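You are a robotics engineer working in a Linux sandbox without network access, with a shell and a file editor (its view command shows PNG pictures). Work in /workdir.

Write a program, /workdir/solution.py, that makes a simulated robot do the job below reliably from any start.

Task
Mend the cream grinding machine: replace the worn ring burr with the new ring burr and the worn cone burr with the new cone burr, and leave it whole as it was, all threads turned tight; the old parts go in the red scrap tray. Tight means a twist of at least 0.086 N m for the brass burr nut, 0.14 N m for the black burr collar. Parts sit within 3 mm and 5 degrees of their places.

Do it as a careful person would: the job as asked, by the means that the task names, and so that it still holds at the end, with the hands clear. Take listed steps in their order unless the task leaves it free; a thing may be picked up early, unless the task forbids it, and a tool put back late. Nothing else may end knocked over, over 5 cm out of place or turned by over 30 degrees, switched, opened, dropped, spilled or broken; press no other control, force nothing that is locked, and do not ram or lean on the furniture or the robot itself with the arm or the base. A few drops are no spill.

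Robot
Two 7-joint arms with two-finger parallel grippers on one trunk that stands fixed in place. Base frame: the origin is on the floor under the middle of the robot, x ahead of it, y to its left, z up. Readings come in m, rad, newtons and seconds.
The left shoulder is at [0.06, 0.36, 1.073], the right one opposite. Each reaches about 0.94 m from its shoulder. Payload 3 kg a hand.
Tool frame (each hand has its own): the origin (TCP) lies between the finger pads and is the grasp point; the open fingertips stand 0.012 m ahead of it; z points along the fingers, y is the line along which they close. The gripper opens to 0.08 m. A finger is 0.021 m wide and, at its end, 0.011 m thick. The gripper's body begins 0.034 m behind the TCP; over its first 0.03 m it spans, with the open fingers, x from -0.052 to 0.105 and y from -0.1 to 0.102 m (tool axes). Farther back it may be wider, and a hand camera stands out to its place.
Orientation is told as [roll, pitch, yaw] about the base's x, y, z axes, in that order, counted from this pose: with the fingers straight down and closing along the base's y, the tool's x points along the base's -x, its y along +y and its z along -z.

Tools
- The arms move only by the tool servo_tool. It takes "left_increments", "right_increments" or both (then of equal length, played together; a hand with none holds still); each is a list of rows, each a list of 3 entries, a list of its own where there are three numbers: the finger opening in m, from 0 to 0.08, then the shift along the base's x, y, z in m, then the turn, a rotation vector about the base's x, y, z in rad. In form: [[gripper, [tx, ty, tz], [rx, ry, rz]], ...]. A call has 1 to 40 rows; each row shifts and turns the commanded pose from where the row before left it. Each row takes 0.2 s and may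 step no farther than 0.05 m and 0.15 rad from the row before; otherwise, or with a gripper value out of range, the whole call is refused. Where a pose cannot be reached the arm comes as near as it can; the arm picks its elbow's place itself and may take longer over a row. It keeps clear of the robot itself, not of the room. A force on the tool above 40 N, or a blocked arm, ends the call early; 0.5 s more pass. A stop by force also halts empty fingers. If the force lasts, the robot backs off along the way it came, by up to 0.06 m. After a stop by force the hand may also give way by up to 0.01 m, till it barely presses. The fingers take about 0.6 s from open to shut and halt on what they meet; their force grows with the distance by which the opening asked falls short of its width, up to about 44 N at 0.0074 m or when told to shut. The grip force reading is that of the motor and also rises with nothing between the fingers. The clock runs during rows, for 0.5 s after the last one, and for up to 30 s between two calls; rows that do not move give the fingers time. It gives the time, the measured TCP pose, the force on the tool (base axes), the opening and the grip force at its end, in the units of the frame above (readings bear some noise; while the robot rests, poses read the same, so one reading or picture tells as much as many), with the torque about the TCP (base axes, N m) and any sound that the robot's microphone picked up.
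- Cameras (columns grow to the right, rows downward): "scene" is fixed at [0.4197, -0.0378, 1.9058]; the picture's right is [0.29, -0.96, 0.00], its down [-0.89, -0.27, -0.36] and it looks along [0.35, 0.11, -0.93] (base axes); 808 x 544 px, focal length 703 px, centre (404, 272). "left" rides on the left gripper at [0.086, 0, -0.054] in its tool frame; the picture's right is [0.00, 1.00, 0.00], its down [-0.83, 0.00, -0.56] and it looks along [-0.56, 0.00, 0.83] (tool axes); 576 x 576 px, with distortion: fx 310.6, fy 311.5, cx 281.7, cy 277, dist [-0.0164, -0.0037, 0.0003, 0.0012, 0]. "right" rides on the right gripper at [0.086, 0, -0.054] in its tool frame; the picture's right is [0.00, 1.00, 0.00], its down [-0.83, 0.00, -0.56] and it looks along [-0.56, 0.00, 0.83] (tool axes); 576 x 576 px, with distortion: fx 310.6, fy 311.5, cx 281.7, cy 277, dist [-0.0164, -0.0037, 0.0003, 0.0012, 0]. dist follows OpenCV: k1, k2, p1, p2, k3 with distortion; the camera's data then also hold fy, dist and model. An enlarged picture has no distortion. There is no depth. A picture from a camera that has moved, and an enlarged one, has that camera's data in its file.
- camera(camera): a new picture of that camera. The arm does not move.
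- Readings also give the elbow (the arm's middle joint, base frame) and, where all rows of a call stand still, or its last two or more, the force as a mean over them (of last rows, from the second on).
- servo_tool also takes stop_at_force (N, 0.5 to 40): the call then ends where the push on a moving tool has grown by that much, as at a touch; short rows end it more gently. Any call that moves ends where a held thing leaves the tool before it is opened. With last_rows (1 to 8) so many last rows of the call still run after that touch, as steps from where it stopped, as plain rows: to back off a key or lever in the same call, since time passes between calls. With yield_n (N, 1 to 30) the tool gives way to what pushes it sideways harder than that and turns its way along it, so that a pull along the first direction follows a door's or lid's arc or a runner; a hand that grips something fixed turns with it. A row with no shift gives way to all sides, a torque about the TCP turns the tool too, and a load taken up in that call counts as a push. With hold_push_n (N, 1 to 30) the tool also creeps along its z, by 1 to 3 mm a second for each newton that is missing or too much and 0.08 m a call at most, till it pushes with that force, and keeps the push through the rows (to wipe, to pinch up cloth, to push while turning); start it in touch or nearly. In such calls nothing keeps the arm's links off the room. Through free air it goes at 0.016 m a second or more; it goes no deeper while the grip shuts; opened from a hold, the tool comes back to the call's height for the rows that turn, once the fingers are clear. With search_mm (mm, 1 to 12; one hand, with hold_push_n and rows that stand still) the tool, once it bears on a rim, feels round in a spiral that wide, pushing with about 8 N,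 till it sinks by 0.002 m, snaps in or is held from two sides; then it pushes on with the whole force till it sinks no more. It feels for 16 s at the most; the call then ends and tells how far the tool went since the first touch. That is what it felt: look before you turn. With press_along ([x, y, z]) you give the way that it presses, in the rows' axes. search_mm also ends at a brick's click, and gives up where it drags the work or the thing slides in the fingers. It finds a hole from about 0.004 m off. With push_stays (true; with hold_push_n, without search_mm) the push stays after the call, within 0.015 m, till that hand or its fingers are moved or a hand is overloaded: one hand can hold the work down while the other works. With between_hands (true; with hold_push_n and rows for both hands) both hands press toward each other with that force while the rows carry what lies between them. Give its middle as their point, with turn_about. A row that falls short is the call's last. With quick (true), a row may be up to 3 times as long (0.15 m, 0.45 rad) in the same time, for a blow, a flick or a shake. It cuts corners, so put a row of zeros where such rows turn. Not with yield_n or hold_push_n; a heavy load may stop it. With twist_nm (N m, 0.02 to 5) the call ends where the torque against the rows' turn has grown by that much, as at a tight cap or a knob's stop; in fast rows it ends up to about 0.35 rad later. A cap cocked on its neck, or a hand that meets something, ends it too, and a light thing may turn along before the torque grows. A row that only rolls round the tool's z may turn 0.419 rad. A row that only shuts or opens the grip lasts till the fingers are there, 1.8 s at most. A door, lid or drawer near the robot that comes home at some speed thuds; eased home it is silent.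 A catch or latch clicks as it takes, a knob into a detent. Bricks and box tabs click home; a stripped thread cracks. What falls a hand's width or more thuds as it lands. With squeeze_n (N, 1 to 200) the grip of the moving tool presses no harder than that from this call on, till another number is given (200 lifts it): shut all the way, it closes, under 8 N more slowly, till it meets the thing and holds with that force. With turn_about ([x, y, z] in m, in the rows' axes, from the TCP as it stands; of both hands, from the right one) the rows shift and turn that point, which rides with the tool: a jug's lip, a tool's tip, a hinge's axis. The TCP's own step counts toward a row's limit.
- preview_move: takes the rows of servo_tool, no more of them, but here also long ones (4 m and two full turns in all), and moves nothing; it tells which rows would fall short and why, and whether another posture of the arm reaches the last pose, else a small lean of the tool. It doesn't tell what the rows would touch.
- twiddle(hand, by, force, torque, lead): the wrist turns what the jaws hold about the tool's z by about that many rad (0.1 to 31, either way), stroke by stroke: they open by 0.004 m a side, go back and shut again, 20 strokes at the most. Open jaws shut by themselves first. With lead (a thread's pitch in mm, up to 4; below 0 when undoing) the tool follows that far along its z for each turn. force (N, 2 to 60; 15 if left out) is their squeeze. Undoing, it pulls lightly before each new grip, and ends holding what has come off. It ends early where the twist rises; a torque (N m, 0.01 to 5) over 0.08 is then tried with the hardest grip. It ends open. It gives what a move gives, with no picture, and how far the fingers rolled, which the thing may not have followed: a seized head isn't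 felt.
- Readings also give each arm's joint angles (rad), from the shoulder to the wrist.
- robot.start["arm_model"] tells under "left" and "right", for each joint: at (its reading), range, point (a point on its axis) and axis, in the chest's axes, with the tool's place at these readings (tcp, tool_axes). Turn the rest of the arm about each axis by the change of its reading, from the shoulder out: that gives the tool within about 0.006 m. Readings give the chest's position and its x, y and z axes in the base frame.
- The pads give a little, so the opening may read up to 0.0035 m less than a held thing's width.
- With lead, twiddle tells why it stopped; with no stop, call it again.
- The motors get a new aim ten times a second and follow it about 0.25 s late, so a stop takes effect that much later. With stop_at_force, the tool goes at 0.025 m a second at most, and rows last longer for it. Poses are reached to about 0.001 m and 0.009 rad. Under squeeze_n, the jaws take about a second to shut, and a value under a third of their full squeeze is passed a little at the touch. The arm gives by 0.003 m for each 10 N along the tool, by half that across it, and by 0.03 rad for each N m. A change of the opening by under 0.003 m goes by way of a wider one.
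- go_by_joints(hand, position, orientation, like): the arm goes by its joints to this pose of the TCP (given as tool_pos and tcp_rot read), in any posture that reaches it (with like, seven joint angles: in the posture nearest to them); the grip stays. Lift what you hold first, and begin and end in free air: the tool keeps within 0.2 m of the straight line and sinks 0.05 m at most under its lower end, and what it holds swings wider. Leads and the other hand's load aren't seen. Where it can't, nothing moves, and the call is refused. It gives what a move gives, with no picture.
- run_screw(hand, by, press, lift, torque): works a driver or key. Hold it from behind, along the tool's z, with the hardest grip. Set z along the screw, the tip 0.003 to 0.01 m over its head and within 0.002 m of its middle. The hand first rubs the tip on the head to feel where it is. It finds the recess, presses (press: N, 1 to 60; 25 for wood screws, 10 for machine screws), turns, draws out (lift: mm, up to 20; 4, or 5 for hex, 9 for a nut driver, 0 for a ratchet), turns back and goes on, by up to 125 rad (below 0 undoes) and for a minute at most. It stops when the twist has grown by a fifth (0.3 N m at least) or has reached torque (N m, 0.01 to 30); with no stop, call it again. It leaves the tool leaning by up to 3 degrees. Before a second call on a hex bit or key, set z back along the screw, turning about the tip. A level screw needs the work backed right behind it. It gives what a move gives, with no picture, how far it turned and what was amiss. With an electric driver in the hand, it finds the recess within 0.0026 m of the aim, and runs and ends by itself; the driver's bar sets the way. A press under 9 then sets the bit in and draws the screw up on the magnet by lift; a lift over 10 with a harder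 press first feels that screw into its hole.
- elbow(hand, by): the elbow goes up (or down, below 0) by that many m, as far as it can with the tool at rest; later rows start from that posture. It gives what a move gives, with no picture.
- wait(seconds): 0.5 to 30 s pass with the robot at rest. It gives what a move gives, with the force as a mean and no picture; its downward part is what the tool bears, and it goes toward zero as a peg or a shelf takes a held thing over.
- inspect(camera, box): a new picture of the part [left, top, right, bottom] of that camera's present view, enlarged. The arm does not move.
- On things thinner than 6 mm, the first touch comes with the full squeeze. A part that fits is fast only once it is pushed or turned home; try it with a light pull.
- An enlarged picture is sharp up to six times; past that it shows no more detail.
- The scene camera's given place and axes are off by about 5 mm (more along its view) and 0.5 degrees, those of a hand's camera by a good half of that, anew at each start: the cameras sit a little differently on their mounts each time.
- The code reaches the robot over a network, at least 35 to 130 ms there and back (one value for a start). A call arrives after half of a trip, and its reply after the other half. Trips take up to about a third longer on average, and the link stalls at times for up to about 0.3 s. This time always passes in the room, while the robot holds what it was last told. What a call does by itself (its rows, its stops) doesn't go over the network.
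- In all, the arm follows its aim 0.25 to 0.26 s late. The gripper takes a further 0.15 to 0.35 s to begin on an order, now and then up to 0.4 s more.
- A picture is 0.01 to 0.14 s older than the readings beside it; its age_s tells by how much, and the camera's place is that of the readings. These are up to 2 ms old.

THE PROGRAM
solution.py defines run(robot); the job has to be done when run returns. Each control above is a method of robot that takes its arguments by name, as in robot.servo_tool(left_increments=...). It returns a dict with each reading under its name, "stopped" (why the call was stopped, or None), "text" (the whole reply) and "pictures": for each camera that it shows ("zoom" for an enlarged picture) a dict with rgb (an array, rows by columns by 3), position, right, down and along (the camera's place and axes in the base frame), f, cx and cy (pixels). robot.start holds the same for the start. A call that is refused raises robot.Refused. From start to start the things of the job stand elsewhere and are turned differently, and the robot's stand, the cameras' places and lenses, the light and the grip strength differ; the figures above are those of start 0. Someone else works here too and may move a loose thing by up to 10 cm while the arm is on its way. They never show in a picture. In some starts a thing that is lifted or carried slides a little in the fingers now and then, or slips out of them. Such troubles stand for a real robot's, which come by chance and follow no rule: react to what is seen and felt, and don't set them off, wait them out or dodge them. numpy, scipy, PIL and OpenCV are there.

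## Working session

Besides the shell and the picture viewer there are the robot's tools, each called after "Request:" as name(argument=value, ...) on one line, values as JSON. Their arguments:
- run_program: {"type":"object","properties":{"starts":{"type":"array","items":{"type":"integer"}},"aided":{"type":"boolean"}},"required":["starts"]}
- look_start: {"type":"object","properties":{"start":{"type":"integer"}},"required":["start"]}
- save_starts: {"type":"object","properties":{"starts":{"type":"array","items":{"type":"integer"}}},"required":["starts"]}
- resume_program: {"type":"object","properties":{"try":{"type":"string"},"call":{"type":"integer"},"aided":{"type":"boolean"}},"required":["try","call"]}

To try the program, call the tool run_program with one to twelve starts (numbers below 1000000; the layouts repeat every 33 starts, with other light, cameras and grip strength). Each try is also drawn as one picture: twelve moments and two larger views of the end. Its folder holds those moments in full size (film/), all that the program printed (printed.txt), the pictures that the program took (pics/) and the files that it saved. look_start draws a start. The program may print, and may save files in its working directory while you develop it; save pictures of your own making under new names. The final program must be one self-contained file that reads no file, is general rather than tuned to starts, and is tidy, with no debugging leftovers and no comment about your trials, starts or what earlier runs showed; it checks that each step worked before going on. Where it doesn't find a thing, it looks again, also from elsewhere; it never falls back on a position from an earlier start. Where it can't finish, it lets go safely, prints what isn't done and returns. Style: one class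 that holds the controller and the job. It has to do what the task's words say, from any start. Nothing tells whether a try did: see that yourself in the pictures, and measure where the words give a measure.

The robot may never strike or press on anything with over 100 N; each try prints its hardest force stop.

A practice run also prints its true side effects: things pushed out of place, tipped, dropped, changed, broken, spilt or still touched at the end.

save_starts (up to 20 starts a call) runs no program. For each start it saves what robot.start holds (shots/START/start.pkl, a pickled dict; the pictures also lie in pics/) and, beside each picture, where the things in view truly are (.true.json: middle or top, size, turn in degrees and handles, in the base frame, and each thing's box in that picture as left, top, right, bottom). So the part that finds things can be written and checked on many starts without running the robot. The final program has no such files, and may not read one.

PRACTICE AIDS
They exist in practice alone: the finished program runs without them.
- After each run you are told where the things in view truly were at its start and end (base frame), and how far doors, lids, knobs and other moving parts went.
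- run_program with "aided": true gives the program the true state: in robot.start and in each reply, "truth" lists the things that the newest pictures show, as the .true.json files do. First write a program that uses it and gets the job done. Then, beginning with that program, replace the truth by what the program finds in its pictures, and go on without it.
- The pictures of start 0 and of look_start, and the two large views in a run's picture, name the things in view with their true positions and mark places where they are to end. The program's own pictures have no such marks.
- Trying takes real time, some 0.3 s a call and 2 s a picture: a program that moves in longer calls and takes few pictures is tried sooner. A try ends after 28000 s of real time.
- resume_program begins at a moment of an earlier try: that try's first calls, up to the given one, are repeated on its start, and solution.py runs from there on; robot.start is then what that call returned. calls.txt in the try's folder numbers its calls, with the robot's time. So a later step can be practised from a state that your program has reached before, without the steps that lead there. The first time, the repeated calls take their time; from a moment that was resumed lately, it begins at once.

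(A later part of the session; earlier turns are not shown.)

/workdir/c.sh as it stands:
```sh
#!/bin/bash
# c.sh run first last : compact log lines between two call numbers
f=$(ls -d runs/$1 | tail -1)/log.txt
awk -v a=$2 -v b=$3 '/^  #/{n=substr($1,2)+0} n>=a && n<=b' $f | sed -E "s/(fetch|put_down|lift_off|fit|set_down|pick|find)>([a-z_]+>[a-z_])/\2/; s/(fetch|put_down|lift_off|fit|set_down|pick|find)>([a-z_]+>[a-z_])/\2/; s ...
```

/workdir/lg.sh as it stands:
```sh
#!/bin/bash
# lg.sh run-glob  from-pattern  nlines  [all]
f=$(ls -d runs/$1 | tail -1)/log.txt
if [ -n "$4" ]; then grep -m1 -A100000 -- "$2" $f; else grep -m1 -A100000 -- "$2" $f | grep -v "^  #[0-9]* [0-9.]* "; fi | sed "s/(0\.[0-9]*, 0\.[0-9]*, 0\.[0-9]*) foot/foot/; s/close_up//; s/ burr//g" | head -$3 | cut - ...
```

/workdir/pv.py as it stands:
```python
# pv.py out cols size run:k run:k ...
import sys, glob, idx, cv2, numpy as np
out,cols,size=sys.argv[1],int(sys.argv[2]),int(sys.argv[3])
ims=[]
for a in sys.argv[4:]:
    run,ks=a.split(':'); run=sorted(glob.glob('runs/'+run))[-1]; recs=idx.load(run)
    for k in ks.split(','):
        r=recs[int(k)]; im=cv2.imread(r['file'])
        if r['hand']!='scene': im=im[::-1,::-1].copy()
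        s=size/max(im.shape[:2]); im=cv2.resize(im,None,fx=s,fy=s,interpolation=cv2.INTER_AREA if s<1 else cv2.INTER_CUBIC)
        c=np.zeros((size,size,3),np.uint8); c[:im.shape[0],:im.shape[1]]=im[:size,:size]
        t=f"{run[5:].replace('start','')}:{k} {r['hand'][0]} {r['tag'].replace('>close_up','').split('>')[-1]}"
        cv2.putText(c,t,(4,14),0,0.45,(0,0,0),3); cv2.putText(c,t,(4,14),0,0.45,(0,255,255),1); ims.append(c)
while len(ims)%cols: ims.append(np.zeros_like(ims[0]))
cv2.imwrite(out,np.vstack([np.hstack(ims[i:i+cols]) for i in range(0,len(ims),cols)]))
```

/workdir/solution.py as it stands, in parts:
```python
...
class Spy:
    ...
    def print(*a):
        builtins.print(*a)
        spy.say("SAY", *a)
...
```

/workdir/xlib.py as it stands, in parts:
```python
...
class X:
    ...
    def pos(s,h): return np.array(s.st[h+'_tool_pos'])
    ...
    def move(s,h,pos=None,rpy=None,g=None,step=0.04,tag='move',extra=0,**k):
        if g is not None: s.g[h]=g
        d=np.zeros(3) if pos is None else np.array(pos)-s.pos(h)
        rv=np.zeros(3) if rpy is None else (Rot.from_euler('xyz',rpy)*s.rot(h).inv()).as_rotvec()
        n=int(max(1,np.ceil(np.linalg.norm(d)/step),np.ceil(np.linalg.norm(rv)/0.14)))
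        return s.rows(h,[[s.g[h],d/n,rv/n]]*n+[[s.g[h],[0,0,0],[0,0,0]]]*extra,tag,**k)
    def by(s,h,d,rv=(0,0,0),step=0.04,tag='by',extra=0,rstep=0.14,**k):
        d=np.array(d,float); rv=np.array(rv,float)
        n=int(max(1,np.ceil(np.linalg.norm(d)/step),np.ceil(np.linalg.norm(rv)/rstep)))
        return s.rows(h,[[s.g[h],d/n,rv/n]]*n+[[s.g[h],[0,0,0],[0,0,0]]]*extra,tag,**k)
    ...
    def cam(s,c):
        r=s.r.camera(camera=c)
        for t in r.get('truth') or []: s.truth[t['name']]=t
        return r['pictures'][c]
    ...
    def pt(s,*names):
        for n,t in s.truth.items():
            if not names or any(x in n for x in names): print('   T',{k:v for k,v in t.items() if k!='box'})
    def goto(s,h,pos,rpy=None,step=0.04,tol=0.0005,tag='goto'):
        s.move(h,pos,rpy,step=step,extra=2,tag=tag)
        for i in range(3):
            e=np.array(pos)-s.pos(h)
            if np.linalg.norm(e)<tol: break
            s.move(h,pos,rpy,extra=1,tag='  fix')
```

Request:
run_program(starts=[101,111,114,117,131,120,153,159,133,138,162,142], aided=true)

```text
start 101: the program ran to its end; ended at 828 s after 500 calls; force stops 0; side effects: none; picture: runs/017_start101/film.png
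truly, at the start (base frame, m): new cone burr middle [0.649, 0.266, 0.764], turned -123.0 degrees; new ring burr middle [0.756, 0.156, 0.764], turned 102.0 degrees; bean hopper middle [0.763, 0.06, 0.923], turned -90.0 degrees; black burr collar middle [0.763, 0.06, 0.885], turned -90.0 degrees; walnut hopper lid middle [0.763, 0.06, 0.955], turned -90.0 degrees; scrap top [0.858, -0.185, 0.756], turned -90.0 degrees; cream grinding machine middle [0.745, 0.059, 0.826], turned -90.0 degrees
truly, at the end (base frame, m): new cone burr middle [0.763, 0.06, 0.879], turned -134.0 degrees; new ring burr middle [0.763, 0.06, 0.876], turned -179.0 degrees; bean hopper middle [0.762, 0.06, 0.923], turned -89.0 degrees; black burr collar middle [0.763, 0.06, 0.885], turned 114.0 degrees; walnut hopper lid middle [0.762, 0.06, 0.955], turned -89.0 degrees; worn ring burr middle [0.859, -0.225, 0.768], turned -96.0 degrees; worn cone burr middle [0.842, -0.158, 0.768], turned -155.0 degrees; scrap top [0.858, -0.185, 0.756], turned -90.0 degrees
the nut holds against a twist of 0.16 N m
the collar holds against a twist of 0.22 N m
the machine is mended

start 111: the program ran to its end; ended at 791 s after 432 calls; force stops 0; side effects: none; picture: runs/017_start111/film.png
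truly, at the start (base frame, m): new cone burr middle [0.668, 0.245, 0.764], turned -105.0 degrees; new ring burr middle [0.568, 0.239, 0.76], turned 64.0 degrees; bean hopper middle [0.713, 0.06, 0.923], turned -90.0 degrees; black burr collar middle [0.713, 0.06, 0.885], turned -90.0 degrees; walnut hopper lid middle [0.713, 0.06, 0.955], turned -90.0 degrees; scrap top [0.808, -0.185, 0.756], turned -90.0 degrees; red scrap tray middle [0.808, -0.185, 0.765], turned -90.0 degrees
truly, at the end (base frame, m): new cone burr middle [0.713, 0.06, 0.879], turned -117.0 degrees; new ring burr middle [0.713, 0.059, 0.876], turned -143.0 degrees; bean hopper middle [0.713, 0.059, 0.923], turned -88.0 degrees; black burr collar middle [0.713, 0.06, 0.885], turned 114.0 degrees; walnut hopper lid middle [0.713, 0.059, 0.955], turned -88.0 degrees; worn ring burr middle [0.81, -0.15, 0.768], turned -35.0 degrees; worn cone burr middle [0.809, -0.214, 0.768], turned -39.0 degrees; scrap top [0.808, -0.185, 0.756], turned -90.0 degrees
the nut holds against a twist of 0.16 N m
the collar holds against a twist of 0.22 N m
the machine is mended

start 114: the program ran to its end; ended at 383 s after 214 calls; force stops 0; side effects: none; picture: runs/017_start114/film.png
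truly, at the start (base frame, m): new cone burr middle [0.688, -0.08, 0.764], turned -74.0 degrees; new ring burr middle [0.647, 0.165, 0.764], turned -131.0 degrees; bean hopper middle [0.713, 0.01, 0.923], turned -90.0 degrees; black burr collar middle [0.713, 0.01, 0.885], turned -90.0 degrees; walnut hopper lid middle [0.713, 0.01, 0.955], turned -90.0 degrees; scrap top [0.808, -0.235, 0.756], turned -90.0 degrees; cream grinding machine middle [0.695, 0.01, 0.826], turned -90.0 degrees
truly, at the end (base frame, m): new cone burr middle [0.688, -0.08, 0.764], turned -74.0 degrees; new ring burr middle [0.647, 0.165, 0.764], turned -131.0 degrees; bean hopper middle [0.65, -0.158, 0.783], turned -98.0 degrees; brass burr nut middle [0.806, -0.112, 0.76], turned 77.0 degrees; black burr collar middle [0.625, -0.289, 0.771], turned -94.0 degrees; walnut hopper lid middle [0.65, -0.158, 0.815], turned -98.0 degrees; worn ring burr middle [0.811, -0.272, 0.768], turned 152.0 degrees; worn cone burr middle [0.808, -0.21, 0.768], turned -36.0 degrees; scrap top [0.808, -0.235, 0.756], turned -90.0 degrees
stopped: neither hand can get at the new cone
not done: the new cone to the machine, the nut to the machine, the new ring to the machine, the collar to the machine, the hopper to the machine

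start 117: the program ran to its end; ended at 754 s after 437 calls; force stops 0; side effects: none; picture: runs/017_start117/film.png
truly, at the start (base frame, m): new cone burr middle [0.76, 0.257, 0.764], turned 20.0 degrees; new ring burr middle [0.721, 0.153, 0.764], turned 50.0 degrees; bean hopper middle [0.763, 0.01, 0.923], turned -90.0 degrees; black burr collar middle [0.763, 0.01, 0.885], turned -90.0 degrees; walnut hopper lid middle [0.763, 0.01, 0.955], turned -90.0 degrees; scrap top [0.858, -0.235, 0.756], turned -90.0 degrees; cream grinding machine middle [0.745, 0.009, 0.826], turned -90.0 degrees
truly, at the end (base frame, m): new cone burr middle [0.762, 0.01, 0.879], turned 5.0 degrees; new ring burr middle [0.762, 0.01, 0.876], turned 72.0 degrees; bean hopper middle [0.762, 0.01, 0.923], turned -90.0 degrees; black burr collar middle [0.762, 0.01, 0.885], turned 115.0 degrees; walnut hopper lid middle [0.762, 0.01, 0.955], turned -90.0 degrees; worn ring burr middle [0.858, -0.275, 0.768], turned -53.0 degrees; worn cone burr middle [0.841, -0.216, 0.768], turned -106.0 degrees; scrap top [0.858, -0.235, 0.756], turned -90.0 degrees
the nut holds against a twist of 0.16 N m
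the collar holds against a twist of 0.22 N m
the machine is mended

start 131: the program ran to its end; ended at 514 s after 299 calls; force stops 0; side effects: none; picture: runs/017_start131/film.png
truly, at the start (base frame, m): new cone burr middle [0.806, 0.061, 0.764], turned 150.0 degrees; new ring burr middle [0.799, 0.177, 0.764], turned -113.0 degrees; bean hopper middle [0.763, -0.04, 0.923], turned -90.0 degrees; black burr collar middle [0.763, -0.04, 0.885], turned -90.0 degrees; walnut hopper lid middle [0.763, -0.04, 0.955], turned -90.0 degrees; scrap top [0.858, -0.285, 0.756], turned -90.0 degrees; cream grinding machine middle [0.745, -0.04, 0.826], turned -90.0 degrees
truly, at the end (base frame, m): new cone burr middle [0.806, 0.061, 0.764], turned 150.0 degrees; new ring burr middle [0.799, 0.177, 0.764], turned -113.0 degrees; bean hopper middle [0.687, -0.208, 0.783], turned -98.0 degrees; brass burr nut middle [0.687, 0.115, 0.76], turned 47.0 degrees; black burr collar middle [0.699, -0.339, 0.771], turned 174.0 degrees; walnut hopper lid middle [0.687, -0.208, 0.815], turned -98.0 degrees; worn ring burr middle [0.858, -0.324, 0.768], turned -39.0 degrees; scrap top [0.858, -0.285, 0.756], turned -90.0 degrees; bench coffee mill middle [0.2, 0.677, 1.004], turned -180.0 degrees
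stopped: the new cone did not get to the machine
not done: the new cone to the machine, the nut to the machine, the new ring to the machine, the collar to the machine, the hopper to the machine

start 120: the program ran to its end; ended at 881 s after 457 calls; force stops 0; side effects: none; picture: runs/017_start120/film.png
truly, at the start (base frame, m): new cone burr middle [0.587, 0.06, 0.764], turned -82.0 degrees; new ring burr middle [0.819, 0.008, 0.764], turned -33.0 degrees; bean hopper middle [0.713, 0.01, 0.923], turned -90.0 degrees; black burr collar middle [0.713, 0.01, 0.885], turned -90.0 degrees; walnut hopper lid middle [0.713, 0.01, 0.955], turned -90.0 degrees; scrap top [0.808, -0.235, 0.756], turned -90.0 degrees
truly, at the end (base frame, m): new cone burr middle [0.713, 0.01, 0.879], turned -106.0 degrees; new ring burr middle [0.819, 0.008, 0.764], turned -33.0 degrees; bean hopper middle [0.65, -0.158, 0.783], turned -98.0 degrees; brass burr nut middle [0.713, 0.01, 0.899], turned -170.0 degrees; black burr collar middle [0.624, 0.179, 0.771], turned -71.0 degrees; walnut hopper lid middle [0.65, -0.158, 0.815], turned -98.0 degrees; worn ring burr middle [0.808, -0.271, 0.768], turned 152.0 degrees; worn cone burr middle [0.806, -0.21, 0.768], turned -37.0 degrees; scrap top [0.808, -0.235, 0.756], turned -90.0 degrees
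the nut holds against a twist of 0.16 N m
stopped: the new ring did not get to the machine
not done: the new ring to the machine, the collar to the machine, the hopper to the machine

start 153: the program ran to its end; ended at 934 s after 446 calls; force stops 0; side effects: none; picture: runs/017_start153/film.png
truly, at the start (base frame, m): new cone burr middle [0.587, 0.06, 0.764], turned -82.0 degrees; new ring burr middle [0.819, 0.008, 0.764], turned -33.0 degrees; bean hopper middle [0.713, 0.01, 0.923], turned -90.0 degrees; black burr collar middle [0.713, 0.01, 0.885], turned -90.0 degrees; walnut hopper lid middle [0.713, 0.01, 0.955], turned -90.0 degrees; scrap top [0.808, -0.235, 0.756], turned -90.0 degrees; cream grinding machine middle [0.695, 0.009, 0.826], turned -90.0 degrees; red scrap tray middle [0.808, -0.235, 0.765], turned -90.0 degrees
truly, at the end (base frame, m): new cone burr middle [0.714, 0.01, 0.879], turned -108.0 degrees; new ring burr middle [0.819, 0.008, 0.764], turned -33.0 degrees; bean hopper middle [0.65, -0.158, 0.783], turned -98.0 degrees; brass burr nut middle [0.713, 0.01, 0.899], turned -178.0 degrees; black burr collar middle [0.626, 0.178, 0.771], turned -71.0 degrees; walnut hopper lid middle [0.65, -0.158, 0.815], turned -98.0 degrees; worn ring burr middle [0.808, -0.272, 0.768], turned 152.0 degrees; worn cone burr middle [0.809, -0.209, 0.768], turned -38.0 degrees; scrap top [0.808, -0.235, 0.756], turned -90.0 degrees
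the nut holds against a twist of 0.11 N m
stopped: the new ring did not get to the machine
not done: the new ring to the machine, the collar to the machine, the hopper to the machine

start 159: the program ran to its end; ended at 878 s after 491 calls; force stops 0; side effects: none; picture: runs/017_start159/film.png
truly, at the start (base frame, m): new cone burr middle [0.665, 0.114, 0.764], turned 45.0 degrees; new ring burr middle [0.636, 0.254, 0.764], turned -81.0 degrees; bean hopper middle [0.713, 0.01, 0.923], turned -90.0 degrees; black burr collar middle [0.713, 0.01, 0.885], turned -90.0 degrees; walnut hopper lid middle [0.713, 0.01, 0.955], turned -90.0 degrees; scrap top [0.808, -0.235, 0.756], turned -90.0 degrees
truly, at the end (base frame, m): new cone burr middle [0.713, 0.01, 0.879], turned 39.0 degrees; new ring burr middle [0.713, 0.01, 0.876], turned -97.0 degrees; bean hopper middle [0.713, 0.01, 0.923], turned -87.0 degrees; black burr collar middle [0.713, 0.01, 0.885], turned 116.0 degrees; walnut hopper lid middle [0.713, 0.01, 0.955], turned -87.0 degrees; worn ring burr middle [0.808, -0.273, 0.768], turned 157.0 degrees; worn cone burr middle [0.807, -0.21, 0.768], turned -109.0 degrees; scrap top [0.808, -0.235, 0.756], turned -90.0 degrees
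the worn cone slipped out of the right hand
the nut holds against a twist of 0.16 N m
the collar holds against a twist of 0.22 N m
the hopper slipped out of the right hand
the machine is mended

start 133: the program ran to its end; ended at 756 s after 444 calls; force stops 0; side effects: none; picture: runs/017_start133/film.png
truly, at the start (base frame, m): new cone burr middle [0.568, 0.128, 0.759], turned -32.0 degrees; new ring burr middle [0.727, 0.151, 0.764], turned -79.0 degrees; bean hopper middle [0.713, 0.01, 0.923], turned -90.0 degrees; black burr collar middle [0.713, 0.01, 0.885], turned -90.0 degrees; walnut hopper lid middle [0.713, 0.01, 0.955], turned -90.0 degrees; scrap top [0.808, -0.235, 0.756], turned -90.0 degrees; cream grinding machine middle [0.695, 0.01, 0.826], turned -90.0 degrees
truly, at the end (base frame, m): new cone burr middle [0.714, 0.01, 0.879], turned 125.0 degrees; new ring burr middle [0.714, 0.01, 0.876], turned -31.0 degrees; bean hopper middle [0.714, 0.01, 0.923], turned -90.0 degrees; black burr collar middle [0.713, 0.01, 0.885], turned 102.0 degrees; walnut hopper lid middle [0.714, 0.01, 0.955], turned -90.0 degrees; worn ring burr middle [0.807, -0.198, 0.768], turned -35.0 degrees; worn cone burr middle [0.806, -0.261, 0.768], turned 152.0 degrees; scrap top [0.808, -0.235, 0.756], turned -90.0 degrees
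the nut holds against a twist of 0.16 N m
the collar holds against a twist of 0.22 N m
the machine is mended

start 138: the program ran to its end; ended at 582 s after 341 calls; force stops 0; side effects: none; picture: runs/017_start138/film.png
truly, at the start (base frame, m): new cone burr middle [0.833, 0.067, 0.764], turned 75.0 degrees; new ring burr middle [0.732, 0.213, 0.764], turned -129.0 degrees; bean hopper middle [0.763, -0.04, 0.923], turned -90.0 degrees; black burr collar middle [0.763, -0.04, 0.885], turned -90.0 degrees; walnut hopper lid middle [0.763, -0.04, 0.955], turned -90.0 degrees; scrap top [0.858, -0.285, 0.756], turned -90.0 degrees
truly, at the end (base frame, m): new cone burr middle [0.723, 0.068, 0.764], turned 114.0 degrees; new ring burr middle [0.732, 0.213, 0.764], turned -129.0 degrees; bean hopper middle [0.687, -0.207, 0.783], turned -98.0 degrees; brass burr nut middle [0.686, 0.115, 0.76], turned 28.0 degrees; black burr collar middle [0.699, -0.34, 0.771], turned -148.0 degrees; walnut hopper lid middle [0.687, -0.207, 0.815], turned -98.0 degrees; worn ring burr middle [0.856, -0.324, 0.768], turned -52.0 degrees; worn cone burr middle [0.84, -0.258, 0.768], turned -119.0 degrees; scrap top [0.858, -0.285, 0.756], turned -90.0 degrees
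stopped: the new cone did not get to the machine
not done: the new cone to the machine, the nut to the machine, the new ring to the machine, the collar to the machine, the hopper to the machine

start 162: the program ran to its end; ended at 875 s after 516 calls; force stops 0; side effects: none; picture: runs/017_start162/film.png
truly, at the start (base frame, m): new cone burr middle [0.799, 0.225, 0.764], turned -134.0 degrees; new ring burr middle [0.84, 0.106, 0.764], turned 6.0 degrees; bean hopper middle [0.763, -0.04, 0.923], turned -90.0 degrees; black burr collar middle [0.763, -0.04, 0.885], turned -90.0 degrees; walnut hopper lid middle [0.763, -0.04, 0.955], turned -90.0 degrees; scrap top [0.858, -0.285, 0.756], turned -90.0 degrees; cream grinding machine middle [0.745, -0.041, 0.826], turned -90.0 degrees
truly, at the end (base frame, m): new cone burr middle [0.764, -0.04, 0.879], turned -133.0 degrees; new ring burr middle [0.764, -0.04, 0.876], turned 19.0 degrees; bean hopper middle [0.764, -0.04, 0.923], turned -91.0 degrees; black burr collar middle [0.763, -0.04, 0.885], turned -3.0 degrees; walnut hopper lid middle [0.764, -0.04, 0.955], turned -91.0 degrees; worn ring burr middle [0.86, -0.324, 0.768], turned -54.0 degrees; worn cone burr middle [0.841, -0.26, 0.768], turned -120.0 degrees; scrap top [0.858, -0.285, 0.756], turned -90.0 degrees; bench coffee mill middle [0.2, 0.677, 1.004], turned 180.0 degrees; mill crank middle [0.181, 0.7, 1.085], turned to 0.0 degrees (shut 0.0, open 360.0); mill crank knob middle [0.1, 0.7, 1.14], turned to -0.0 degrees (shut 0.0, open 360.0)
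truly, parts that move: mill crank turns from 0 (shut) to 360 (open) degrees: 0 at the start, 0 to 0 on the way, 0 at the end; mill crank knob turns from 0 (shut) to 360 (open) degrees: -0 at the start, -0 to -0 on the way, -0 at the end
the nut holds against a twist of 0.11 N m
the collar holds against a twist of 0.22 N m
the machine is mended

start 142: the program ran to its end; ended at 732 s after 407 calls; force stops 0; side effects: none; picture: runs/017_start142/film.png
truly, at the start (base frame, m): new cone burr middle [0.765, 0.15, 0.764], turned -60.0 degrees; new ring burr middle [0.785, 0.217, 0.764], turned 0.0 degrees; bean hopper middle [0.713, -0.04, 0.923], turned -90.0 degrees; black burr collar middle [0.713, -0.04, 0.885], turned -90.0 degrees; walnut hopper lid middle [0.713, -0.04, 0.955], turned -90.0 degrees; scrap top [0.808, -0.285, 0.756], turned -90.0 degrees
truly, at the end (base frame, m): new cone burr middle [0.713, -0.041, 0.879], turned -30.0 degrees; new ring burr middle [0.713, -0.04, 0.876], turned -18.0 degrees; bean hopper middle [0.713, -0.041, 0.923], turned -90.0 degrees; black burr collar middle [0.713, -0.04, 0.885], turned 49.0 degrees; walnut hopper lid middle [0.713, -0.041, 0.955], turned -90.0 degrees; worn ring burr middle [0.805, -0.321, 0.768], turned -27.0 degrees; worn cone burr middle [0.806, -0.257, 0.768], turned 157.0 degrees; scrap top [0.808, -0.285, 0.756], turned -90.0 degrees
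the nut holds against a twist of 0.16 N m
the collar holds against a twist of 0.22 N m
the machine is mended
```

```bash
cd /workdir; for s in 131 138; do echo "=== $s"; W=250 ./lg.sh 017_start$s "BEGIN bring new cone" 26; done
```

```text
=== 131
BEGIN bring new cone machine
BEGIN pick left new cone
  #228 PIC 40 left zoom fetch>pick>approach>look_at>
      locate ['cone'] foot [0.8064 0.0616 0.7518] moved [0.3 0.8 0.1] lean 0.5 seen 0.94 [('new cone', [0.806, 0.061, 0.764], 0.752, 0)]
    -> has_colour ['new cone'] True
      locate ['cone'] foot [0.8064 0.0615 0.7518] moved [ 0.  -0.1  0.1] lean 0.0 seen 0.94 [('new cone', [0.806, 0.061, 0.764], 0.752, 0)]
    -> look_at ['left', 'new cone'] True
  #232 PIC 41 left zoom find>look_at>
      locate ['cone'] foot [0.8063 0.0614 0.752 ] moved [-0.1 -0.1  0.2] lean 0.4 seen 0.91 [('new cone', [0.806, 0.061, 0.764], 0.752, 0)]
    -> has_colour ['new cone'] True
      locate ['cone'] foot [0.8063 0.0612 0.7519] moved [ 0.  -0.2  0.1] lean 0.0 seen 0.93 [('new cone', [0.806, 0.061, 0.764], 0.752, 0)]
    -> look_at ['left', 'new cone'] True
BEGIN pick left new cone
  #235 PIC 42 left zoom fetch>pick>approach>look_at>
      locate ['cone'] foot [0.8063 0.0614 0.7521] moved [0.  0.2 0.2] lean 0.3 seen 0.9 [('new cone', [0.806, 0.061, 0.764], 0.752, 0)]
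    -> has_colour ['new cone'] True
      locate ['cone'] foot [0.8063 0.0611 0.7519] moved [-0.  -0.3  0.2] lean 0.0 seen 0.91 [('new cone', [0.806, 0.061, 0.764], 0.752, 0)]
    -> look_at ['left', 'new cone'] True
  #239 PIC 43 left zoom find>look_at>
      locate ['cone'] foot [0.8062 0.0614 0.752 ] moved [-0.1  0.3  0.1] lean 0.3 seen 0.91 [('new cone', [0.806, 0.061, 0.764], 0.752, 0)]
    -> has_colour ['new cone'] True
      locate ['cone'] foot [0.8062 0.0611 0.7519] moved [-0.  -0.2  0.1] lean 0.0 seen 0.92 [('new cone', [0.806, 0.061, 0.764], 0.752, 0)]
    -> look_at ['left', 'new cone'] True
BEGIN pick left new cone
  #242 PIC 44 left zoom fetch>pick>approach>look_at>
      locate ['cone'] foot [0.8063 0.0618 0.752 ] moved [0.1 0.6 0.1] lean 0.4 seen 0.94 [('new cone', [0.806, 0.061, 0.764], 0.752, 0)]
=== 138
BEGIN bring new cone machine
BEGIN pick left new cone
  #222 PIC 39 left zoom fetch>pick>approach>look_at>
      locate ['cone'] foot [0.8327 0.0679 0.752 ] moved [-0.4  0.4  0.1] lean 0.5 seen 0.95 [('new cone', [0.833, 0.067, 0.764], 0.752, 0)]
    -> has_colour ['new cone'] True
      locate ['cone'] foot [0.8327 0.0678 0.7521] moved [ 0.  -0.1  0.1] lean 0.0 seen 0.96 [('new cone', [0.833, 0.067, 0.764], 0.752, 0)]
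    -> look_at ['left', 'new cone'] True
BEGIN set_down left new cone [ 0.7232  0.0681  0.7807  0.     -0.407  -0.7031]
  #233 PIC 40 left zoom put_down>set_down>look_in_hand>
      locate ['cone'] foot [0.7263 0.0687 0.7905] moved [ 0.5 -0.7 -0.5] lean 0.5 seen 0.97 [('new cone', [0.726, 0.069, 0.803], 0.791, 0)]
  #238 PIC 41 left zoom find>look_at>
      locate ['cone'] foot [0.7224 0.0685 0.7522] moved [-0.8  0.5  0.2] lean 0.4 seen 0.91 [('new cone', [0.723, 0.068, 0.764], 0.752, 0)]
    -> has_colour ['new cone'] True
      locate ['cone'] foot [0.7227 0.0683 0.7521] moved [ 0.2 -0.2  0.1] lean 0.0 seen 0.9 [('new cone', [0.723, 0.068, 0.764], 0.752, 0)]
    -> look_at ['left', 'new cone'] True
  #242 PIC 42 right zoom fetch>place_machine>look_at_machine>
      locate ['seat', 'shaft'] foot [ 0.7631 -0.0398  0.7521] moved [ 0.3 -0.4  0.1] lean 0.0 seen 0.84 
    -> place_machine ['right'] True
BEGIN pick right new cone
  #245 PIC 43 right zoom fetch>pick>approach>look_at>
      locate ['cone'] foot [0.7228 0.0684 0.7521] moved [0.1 0.  0. ] lean 0.6 seen 0.94 [('new cone', [0.723, 0.068, 0.764], 0.752, 0)]
    -> has_colour ['new cone'] True
      locate ['cone'] foot [0.7229 0.0683 0.7521] moved [ 0.1 -0.1  0.1] lean 0.0 seen 0.95 [('new cone', [0.723, 0.068, 0.764], 0.752, 0)]
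    -> look_at ['right', 'new cone'] True
  #249 PIC 44 right zoom find>look_at>
      locate ['cone'] foot [0.7227 0.0685 0.752 ] moved [-0.2  0.2 -0.1] lean 0.9 seen 0.91 [('new cone', [0.723, 0.068, 0.764], 0.752, 0)]
```

```bash
cd /workdir && echo "=== 120"; W=250 ./lg.sh 017_start120 "BEGIN bring new ring" 40 all | sed -E "s/fetch>//; s/, /,/g" | cut -c1-260; echo; grep -m1 -- "-> survey" runs/017_start114/log.txt | cut -c1-700
```

```text
=== 120
BEGIN bring new ring machine
  #320 594.0 place_machine>look_at_machine>set_fingers l n1 p[0.4186,0.4098,1.1035] e[-1.6,-0.1,0.4] r[0.0,0.004,-0.002] F[-0.06,-0.06,0.34] T0.0 E[-0.05,0.36,1.38] w0.08 g0.1   cpu5.3
  #321 597.6 place_machine>look_at_machine>go>go r n15 p[0.4209,-0.4111,1.1036] e[0.7,-1.0,0.5] r[-0.002,0.002,0.0] F[-0.7,-0.94,-0.22] T-0.03 E[-0.05,-0.32,1.38] w0.0797 g0.1  
  #322 601.0 place_machine>look_at_machine>go l n14 p[0.7119,0.0115,0.9457] e[-1.0,2.0,-2.3] r[0.0,0.005,-0.494] F[0.78,-0.76,-0.08] T0.0 E[0.31,0.25,1.25] w0.08 g0.0  
  #323 PIC 51 left zoom place_machine>look_at_machine>
      locate ['seat','shaft','cone','nut'] foot [0.713  0.0099 0.752 ] moved [0.1 0.4 0.1] lean 0.0 seen 0.89 [('brass nut',[0.713,0.01,0.899],0.891,0)]
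    -> place_machine ['left'] True
BEGIN drag left new ring
  #324 602.0 drag>approach>set_fingers l n1 p[0.7118,0.0115,0.9462] e[-1.1,2.0,-1.8] r[-0.002,0.005,-0.494] F[0.16,-0.11,-0.19] T0.02 E[0.31,0.25,1.25] w0.08 g0.1  
  #325 608.8 drag>approach>go l n26 p[0.8227,0.0562,0.8364] e[-3.3,-1.4,0.6] r[0.152,0.105,2.999] F[0.14,0.06,-0.65] T0.02 E[0.37,0.29,1.1] w0.08 g0.2  
  #326 PIC 52 left zoom drag>approach>look_at>
      locate ['ring'] foot [0.8188 0.0076 0.7517] moved [-0.2 -0.2 -0.2] lean 0.2 seen 0.99 [('new ring',[0.819,0.008,0.764],0.752,0)]
    -> has_colour ['new ring'] True
      locate ['ring'] foot [0.8189 0.0076 0.7518] moved [ 0.1  0.  -0.2] lean 0.0 seen 0.99 [('new ring',[0.819,0.008,0.764],0.752,0)]
    -> look_at ['left','new ring'] True
  #327 610.3 drag>feel_down>home_in l n3 p[0.8229,0.0564,0.8366] e[-2.9,-1.0,0.8] r[0.152,0.105,2.999] F[0.14,0.16,-0.02] T0.01 E[0.37,0.29,1.1] w0.08 g0.0  
  #328 611.3 drag>feel_down>home_in>trim l n2 p[0.8247,0.0578,0.8358] e[-3.5,-0.4,0.7] r[0.152,0.105,2.99] F[-0.1,0.1,0.8] T-0.01 E[0.38,0.28,1.1] w0.08 g0.1  
  #329 612.3 drag>feel_down>home_in>trim l n2 p[0.8261,0.058,0.8355] e[-2.7,0.1,0.4] r[0.149,0.098,2.999] F[0.1,0.0,-1.1] T-0.01 E[0.37,0.28,1.1] w0.08 g0.1  
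  #330 614.6 drag>feel_down>feel l n9 p[0.8278,0.0567,0.7938] e[-1.0,-1.2,0.0] r[0.149,0.098,2.997] F[-0.9,-0.3,-0.1] T0.0 E[0.37,0.27,1.05] w0.08 g0.1 {'stop_at_force': 4.0} 
  #331 615.6 drag>feel_down>trim l n2 p[0.8258,0.0578,0.7946] e[-1.4,-0.7,0.6] r[0.149,0.098,2.997] F[-0.2,-0.3,-0.1] T-0.01 E[0.38,0.27,1.06] w0.08 g0.1  
  #332 617.0 drag>feel_down>feel l n4 p[0.8261,0.06,0.7859] e[-1.1,1.5,10.8] r[0.148,0.089,3.004] F[4.5,0.2,0.1] T0.14 E[0.37,0.27,1.05] w0.08 g0.0 {'stop_at_force': 4.0} stopped in row 4 (left hand): the force on the tool changed by 
  #333 618.9 drag>back_up l n7 p[0.8244,0.0577,0.8466] e[-2.8,-0.8,0.7] r[0.147,0.098,2.993] F[-0.2,0.14,0.17] T-0.01 E[0.38,0.28,1.11] w0.08 g0.0  
  #334 PIC 53 left zoom find>look_at>
      locate ['ring'] foot [0.8188 0.0076 0.7518] moved [-0.2  0.   0. ] lean 0.2 seen 0.99 [('new ring',[0.819,0.008,0.764],0.752,0)]
    -> has_colour ['new ring'] True
      locate ['ring'] foot [0.8189 0.0077 0.7519] moved [ 0.1  0.  -0. ] lean 0.0 seen 0.99 [('new ring',[0.819,0.008,0.764],0.752,0)]
    -> look_at ['left','new ring'] True
  #335 623.0 place_machine>look_at_machine>set_fingers l n1 p[0.8245,0.0577,0.8467] e[-2.7,-0.8,0.8] r[0.147,0.098,2.995] F[-0.08,-0.07,-0.03] T0.02 E[0.38,0.28,1.11] w0.08 g0.1   cpu3.2
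  #336 629.0 place_machine>look_at_machine>go l n26 p[0.7108,0.0097,0.9483] e[-2.2,-0.2,0.3] r[0.0,0.005,-0.492] F[0.1,-0.04,-0.1] T-0.01 E[0.3,0.25,1.25] w0.08 g0.1  
  #337 PIC 54 left zoom place_machine>look_at_machine>
      locate ['seat','shaft','cone','nut'] foot [0.7131 0.0096 0.7521] moved [ 0.1 -0.3  0.1] lean 0.0 seen 0.89 [('brass nut',[0.713,0.01,0.899],0.891,0)]
    -> place_machine ['left'] True
BEGIN drag left new ring
  #338 630.0 drag>approach>set_fingers l n1 p[0.7108,0.0097,0.9484] e[-2.2,-0.2,0.4] r[0.0,0.004,-0.492] F[-0.22,0.17,-0.29] T0.02 E[0.3,0.25,1.25] w0.08 g0.0  
  #339 636.7 drag>approach>go l n25 p[0.8235,0.0607,0.8351] e[-0.8,3.0,0.1] r[0.169,0.081,3.03] F[0.16,-0.32,-0.71] T0.04 E[0.38,0.28,1.1] w0.08 g0.0  
  #340 PIC 55 left zoom drag>approach>look_at>
      locate ['ring'] foot [0.8189 0.0075 0.7517] moved [ 0.  -0.1 -0.3] lean 0.2 seen 0.99 [('new ring',[0.819,0.008,0.764],0.752,0)]
    -> has_colour ['new ring'] True
      locate ['ring'] foot [0.8191 0.0076 0.7518] moved [ 0.1  0.  -0.2] lean 0.0 seen 1.0 [('new ring',[0.819,0.008,0.764],0.752,0)]
    -> look_at ['left','new ring'] True

    -> survey [] None [0.7134 0.0103 0.7524] 0.0 [0.7334 0.0103 0.7524] 0.0 [ 0.807  -0.2355  0.7524] -0.017453292519943327 {'new ring': (array([0.6475, 0.1644, 0.7522]), array([0., 0., 1.])), 'new cone': (array([0.9989, 0.2855, 0.7482]), array([ 0.7105, -0.1068,  0.6955]))} {'scene': (array([0., 0., 0.]), array([0., 0., 0.])), 'right': [array([0.0011, 0.0019, 0.001 ]), array([-0.0104, -0.0004,  0.0014])], 'left': [array([ 0.0003, -0.0005, -0.0016]), array([-0.0048,  0.0015,  0.0045])]}
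```

```bash
cd /workdir && W=220 ./c.sh 017_start131 226 232 | grep -v "locate\|has_col"; echo; W=220 ./c.sh 017_start138 244 249 | grep -v "locate\|has_col"; echo;  W=220 ./lg.sh 017_start114 "BEGIN search new cone" 24; grep -c "" runs/017_start114/index.jsonl
```

```text
#226 411.4 approach>go>go r n14 p[0.4195,-0.4102,1.1024] e[-0.5,-0.1,-0.6] r[-0.001,0.003,-0.005] F[-0.82,-0.27,0.06] T-0.02 E[-0.05,-0.36,1.38] w0.0316 g0.2  
#227 415.3 approach>go l n16 p[0.8061,0.0609,0.8383] e[0.1,0.1,-0.7] r[-0.002,-0.201,-1.639] F[0.56,-0.25,0.2] T0.0 E[0.37,0.26,1.13] w0.0498 g0.1  
#228 PIC 40 left zoom approach>look_at
-> look_at ['left','new cone'] True
#229 416.9 close_on>feel_down>home_in l n3 p[0.807,0.0615,0.8384] e[0.6,-0.0,-0.6] r[-0.002,-0.2,-1.647] F[-0.38,0.01,0.0] T0.0 E[0.37,0.26,1.12] w0.0401 g0.0  
#230 419.4 close_on>feel_down>feel l n9 p[0.8071,0.0616,0.8019] e[0.7,0.1,6.0] r[-0.002,-0.202,-1.647] F[-0.5,1.3,0.9] T-0.01 E[0.37,0.26,1.1] w0.0401 g0.1 row 9: F; the commanded pose now lies on the row's line,as far a
#231 421.4 close_on>back_up l n7 p[0.8071,0.062,0.8621] e[0.7,0.5,0.2] r[-0.002,-0.2,-1.647] F[-0.05,-0.15,0.01] T0.0 E[0.37,0.26,1.14] w0.0401 g0.1  
#232 PIC 41 left zoom look_at
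-> look_at ['left','new cone'] True
BEGIN pick left new cone

#244 434.0 approach>go r n14 p[0.7228,0.0685,0.8383] e[0.1,0.2,0.2] r[0.003,0.002,-0.855] F[0.03,0.23,-0.28] T-0.01 E[0.33,-0.18,1.14] w0.0497 g0.0  
#245 PIC 43 right zoom approach>look_at
-> look_at ['right','new cone'] True
#246 435.9 close_on>feel_down>home_in r n3 p[0.7228,0.0684,0.8384] e[-0.1,0.1,0.3] r[0.003,0.002,-0.855] F[-0.29,0.08,0.29] T-0.01 E[0.33,-0.18,1.14] w0.0397 g0.0  
#247 438.0 close_on>feel_down>feel r n9 p[0.7215,0.0682,0.8119] e[-1.4,-0.1,18.1] r[0.002,-0.002,-0.857] F[-1.0,0.8,0.4] T-0.02 E[0.33,-0.18,1.13] w0.0397 g0.1 row 7: F; the commanded pose now lies on the row's line,as f
#248 440.0 close_on>back_up r n7 p[0.7221,0.0677,0.8725] e[-0.8,-0.6,0.6] r[0.003,0.002,-0.855] F[-0.05,-0.12,0.28] T0.01 E[0.32,-0.19,1.16] w0.0397 g0.1  
#249 PIC 44 right zoom look_at
-> look_at ['right','new cone'] True

BEGIN search new cone
  #44 PIC 22 left left search>spot_part>picture
  #45 PIC 23 left zoom spot_part>look_at>
      locate ['cone'] foot [1.0198 0.2823 0.7425] moved [13.8 -2.3  2. ] lean 3.0 seen 0.27 
    -> has_colour ['new cone'] True
      locate ['cone'] foot [0.9989 0.2854 0.7482] moved [0.8 0.5 2.1] lean 45.9 seen 0.93 
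      locate ['cone'] foot [1.0026 0.2866 0.7446] moved [-0.1  0.1 -0.2] lean 45.9 seen 0.9 
      locate ['cone'] foot [1.0129 0.2886 0.7633] moved [1.  0.7 2.7] lean 132.6 seen 0.54 
      locate ['cone'] foot [0.9938 0.2949 0.7485] moved [ 0.6 -3.8 -0.7] lean 97.0 seen 0.61 
      locate ['cone'] foot [0.9961 0.3    0.749 ] moved [ 0.3 -0.4  0.5] lean 71.9 seen 0.38 
      locate ['cone'] foot [1.0183 0.2957 0.7623] moved [ 2.5 -2.2  5.2] lean 95.8 seen 0.62 
      locate ['cone'] foot [0.9851 0.276  0.7361] moved [-2.3 -2.7 -3.3] lean 43.9 seen 0.6 
      locate ['cone'] foot [0.984  0.2784 0.7452] moved [-0.8  0.3 -1.1] lean 80.0 seen 0.28 
      locate ['cone'] foot [1.0035 0.2862 0.7463] moved [-1.4  0.5 -2.8] lean 62.7 seen 0.48 
      locate ['cone'] foot [0.9839 0.2787 0.7456] moved [-0.7  0.2 -1.4] lean 80.1 seen 0.36 
      locate ['cone'] foot [0.9981 0.276  0.7476] moved [ 1.  -1.9  2.6] lean 45.9 seen 0.93 
      locate ['cone'] foot [1.0165 0.28   0.7637] moved [ 0.5 -1.1  1.7] lean 137.7 seen 0.29 
      locate ['cone'] foot [0.9989 0.2855 0.7482] moved [-0.   0.1  0. ] lean 45.9 seen 0.93 
    -> has_colour ['new cone'] True
    -> has_colour ['new cone'] True
    -> look_at ['left', 'new cone'] True
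    -> spot_part ['left', 'new cone'] True
    -> search ['new cone'] None
    -> survey [] None [0.7134 0.0103 0.7524] 0.0 [0.7334 0.0103 0.7524] 0.0 [ 0.807  -0.2355  0.7524] -0.017453292519943327 {'new ring': (array([0.6475, 0.1644, 0.7522]), array([0., 0., 1.])), 'new cone': (array([0.9989,
39
```

```bash
cd /workdir && python3 pv.py v/a.png 3 500 "017_start114:22,23" "017_start138:43" && W=200 ./c.sh 017_start138 250 275 | grep "feel r"; W=200 ./c.sh 017_start131 233 275 | grep "feel l"
```

```text
#258 455.0 close_on>feel_down>feel r n9 p[0.7234,0.0694,0.8141] e[-1.5,0.6,21.0] r[-0.002,-0.001,-0.847] F[-0.3,0.2,-0.7] T0.01 E[0.33,-0.19,1.12] w0.0398 g0.0 row 7: F; the commanded pose now lies on
#269 471.8 close_on>feel_down>feel r n9 p[0.7217,0.0669,0.8145] e[-2.4,0.1,20.5] r[0.003,0.003,-0.846] F[0.1,-0.3,0.1] T-0.04 E[0.33,-0.19,1.13] w0.0397 g0.0 row 7: F; the commanded pose now lies on t
#237 428.8 close_on>feel_down>feel l n9 p[0.807,0.0608,0.802] e[0.7,-0.3,6.2] r[0.0,-0.202,-1.647] F[0.6,0.9,0.4] T0.0 E[0.37,0.26,1.1] w0.0401 g0.1 row 9: F; the commanded pose now lies on the row's 
#244 438.4 close_on>feel_down>feel l n9 p[0.8079,0.0612,0.8019] e[1.6,-0.4,7.1] r[0.0,-0.202,-1.647] F[0.8,-0.2,0.5] T0.0 E[0.37,0.26,1.1] w0.0399 g0.1 row 9: F; the commanded pose now lies on the row
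#251 447.9 close_on>feel_down>feel l n9 p[0.8067,0.0609,0.802] e[0.5,-0.4,6.5] r[0.0,-0.204,-1.639] F[0.1,1.4,0.8] T0.01 E[0.37,0.26,1.1] w0.0399 g0.1 row 9: F; the commanded pose now lies on the row'
#259 458.8 close_on>feel_down>feel l n9 p[0.8065,0.0615,0.8018] e[1.0,-0.3,6.3] r[-0.002,-0.203,-1.639] F[0.3,-0.4,-0.5] T0.03 E[0.37,0.26,1.1] w0.04 g0.1 row 9: F; the commanded pose now lies on the 
#266 468.5 close_on>feel_down>feel l n9 p[0.8069,0.0614,0.802] e[0.8,-0.1,6.8] r[0.002,-0.204,-1.649] F[0.7,-0.3,0.7] T0.01 E[0.37,0.27,1.1] w0.04 g0.0 row 9: F; the commanded pose now lies on the row
#273 478.0 close_on>feel_down>feel l n9 p[0.8071,0.0621,0.8017] e[0.8,0.9,5.8] r[0.002,-0.202,-1.648] F[0.5,0.4,-0.5] T0.0 E[0.37,0.26,1.1] w0.0404 g0.0 row 9: F; the commanded pose now lies on the ro
```

View /workdir/v/a.png

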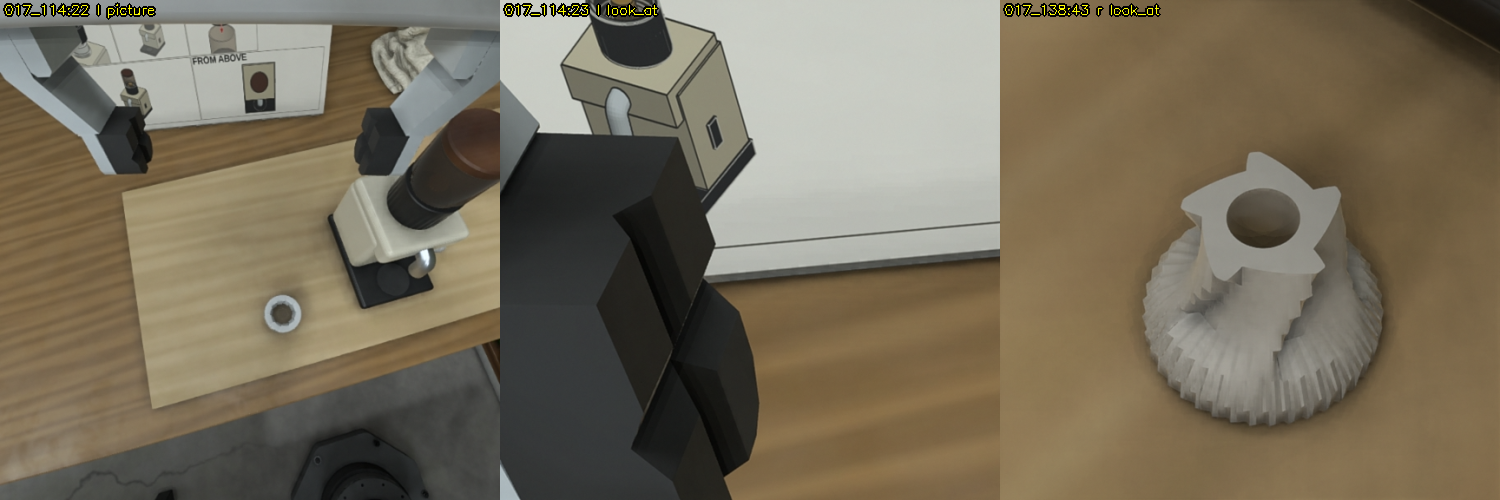

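```bash
cd /workdir && sed -n 1,75p xlib.py; cat pr.sh; grep -o '"name": "cream grinding machine"[^}]*}' runs/017_start131/index.jsonl | head -2
```

```text
import numpy as np, cv2
from scipy.spatial.transform import Rotation as Rot
np.set_printoptions(precision=4, suppress=True, linewidth=200)
R0 = np.diag([-1.,1.,-1.])
class X:
    def __init__(s, robot):
        s.r=robot; s.st=dict(robot.start); s.g={h:0.08 for h in('left','right')}
        s.truth={}
        s.upd(robot.start)
    def upd(s,r):
        for k,v in r.items():
            if k not in('pictures',): s.st[k]=v
        for t in r.get('truth') or []: s.truth[t['name']]=t
        return r
    def pos(s,h): return np.array(s.st[h+'_tool_pos'])
    def rot(s,h): return Rot.from_euler('xyz',s.st[h+'_tcp_rot'])
    def show(s,h,tag=''):
        t=s.st
        print(f"{tag:14s} t={t['time']} {h[0]} p={t[h+'_tool_pos']} r={t[h+'_tcp_rot']} F={t[h+'_ft_force']} T={t[h+'_torque']} w={t[h+'_width']} gf={t[h+'_grasp_force']} stop={t['stopped']}")
        std=('time','left_','right_','chest','left joints','right joints')
        ex=[l for l in t['text'].split('\n') if not l.startswith(std)]
        if ex: print('      ',ex)
    def rows(s,h,rows,tag='',**k):
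        r=s.upd(s.r.servo_tool(**{h+'_increments':[[float(g),[float(x) for x in a],[float(x) for x in b]] for g,a,b in rows]},**k)); s.show(h,tag); return r
    def move(s,h,pos=None,rpy=None,g=None,step=0.04,tag='move',extra=0,**k):
        if g is not None: s.g[h]=g
        d=np.zeros(3) if pos is None else np.array(pos)-s.pos(h)
        rv=np.zeros(3) if rpy is None else (Rot.from_euler('xyz',rpy)*s.rot(h).inv()).as_rotvec()
        n=int(max(1,np.ceil(np.linalg.norm(d)/step),np.ceil(np.linalg.norm(rv)/0.14)))
        return s.rows(h,[[s.g[h],d/n,rv/n]]*n+[[s.g[h],[0,0,0],[0,0,0]]]*extra,tag,**k)
    def by(s,h,d,rv=(0,0,0),step=0.04,tag='by',extra=0,rstep=0.14,**k):
        d=np.array(d,float); rv=np.array(rv,float)
        n=int(max(1,np.ceil(np.linalg.norm(d)/step),np.ceil(np.linalg.norm(rv)/rstep)))
        return s.rows(h,[[s.g[h],d/n,rv/n]]*n+[[s.g[h],[0,0,0],[0,0,0]]]*extra,tag,**k)
    def grip(s,h,g,n=3,**k):
        s.g[h]=g
        return s.rows(h,[[g,[0,0,0],[0,0,0]]]*n,'grip',**k)
    def cam(s,c):
        r=s.r.camera(camera=c)
        for t in r.get('truth') or []: s.truth[t['name']]=t
        return r['pictures'][c]
    def camera_pose(s,h):
        R=s.rot(h).as_matrix()@R0
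        return s.pos(h)+R@[0.086,0,-0.054], R@[0,1,0], R@[-0.828,0,-0.561], R@[-0.561,0,0.828]
    def zoom_at(s,c,P,rad):
        if c=='scene':
            p=s.scene; o,a,b,d=p['position'],p['right'],p['down'],p['along']; f,cx,cy=p['f'],p['cx'],p['cy']; W,H=808,544
        else:
            o,a,b,d=s.camera_pose(c); f,cx,cy=310.6,281.7,277; W=H=576
        v=np.array(P)-o; z=v@d; u,w=cx+f*(v@a)/z,cy+f*(v@b)/z; k=max(f*rad/z,20)
        box=[int(max(0,u-k)),int(max(0,w-k)),int(min(W,u+k)),int(min(H,w+k))]
        r=s.r.inspect(camera=c,box=box)
        for t in r.get('truth') or []: s.truth[t['name']]=t
        return r['pictures']['zoom']
    def pt(s,*names):
        for n,t in s.truth.items():
            if not names or any(x in n for x in names): print('   T',{k:v for k,v in t.items() if k!='box'})
    def goto(s,h,pos,rpy=None,step=0.04,tol=0.0005,tag='goto'):
        s.move(h,pos,rpy,step=step,extra=2,tag=tag)
        for i in range(3):
            e=np.array(pos)-s.pos(h)
            if np.linalg.norm(e)<tol: break
            s.move(h,pos,rpy,extra=1,tag='  fix')
#!/bin/bash
grep -v "walnut\|stops so far: [0-9]*, the hardest at [0-9]* N'\]$" runs/$1*/printed.txt | sed "s/'size': [^]]*\], //; s/'stops so far[^']*', //" | cut -c1-${2:-190}
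"name": "cream grinding machine", "centre": [0.745, -0.04, 0.826], "size": [0.105, 0.14, 0.148], "yaw": -90.0, "tilt": 0, "foot_top_z": [0.752, 0.9]}
"name": "cream grinding machine", "centre": [0.745, -0.04, 0.826], "size": [0.105, 0.14, 0.148], "yaw": -90.0, "tilt": 0, "foot_top_z": [0.752, 0.9]}
```

```bash
cd /workdir && cat > e10.py <<'EOF'
def run(robot):
    x=X(robot); x.show=lambda *a,**k:None
    M=np.array([0.713,-0.04,0])
    def down(h,side,dx,gap,dyaw=0.0):
        p=[M[0]+dx,M[1]+side*(0.049+gap),0.845]
        x.goto(h,p,[0,0,-side*np.pi/2+dyaw])
        r=x.by(h,[0,0,-0.077],step=0.003,stop_at_force=3)
        q=x.pos(h)
        print(f"{h} dx {q[0]-M[0]:+.4f} gap {side*(q[1]-M[1])-0.049:.4f} toolz {0.864-q[2]:.4f} stop {bool(r['stopped'])} F {r[h+'_ft_force']} T {r[h+'_torque']}")
        x.move(h,[q[0],q[1],0.845],step=0.02)
    for h,side in (('left',1),('right',-1)):
        x.move(h,[0.66,M[1]+side*0.14,1.05],[0,0,-side*np.pi/2],g=0.0)
        x.move(h,[0.66,M[1]+side*0.14,0.85])
        if h=='left':
            for gap in (0.07,0.066,0.062,0.058,0.054,0.05,0.045): down(h,side,0,gap)
        for gap in (0.056,0.048,0.04,0.032,0.026):
            for d in (0.0,0.015,0.025,0.035,0.05,0.07): down(h,side,-0.049-d,gap)
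        x.move(h,[0.62,M[1]+side*0.14,0.85]); x.move(h,[0.62,M[1]+side*0.14,1.05])
        x.cam('scene'); x.pt('collar')
        x.move(h,[0.45,side*0.4,1.1],[0,0,0])
EOF
cat xlib.py e10.py > solution.py
```

```text
(no output)
```

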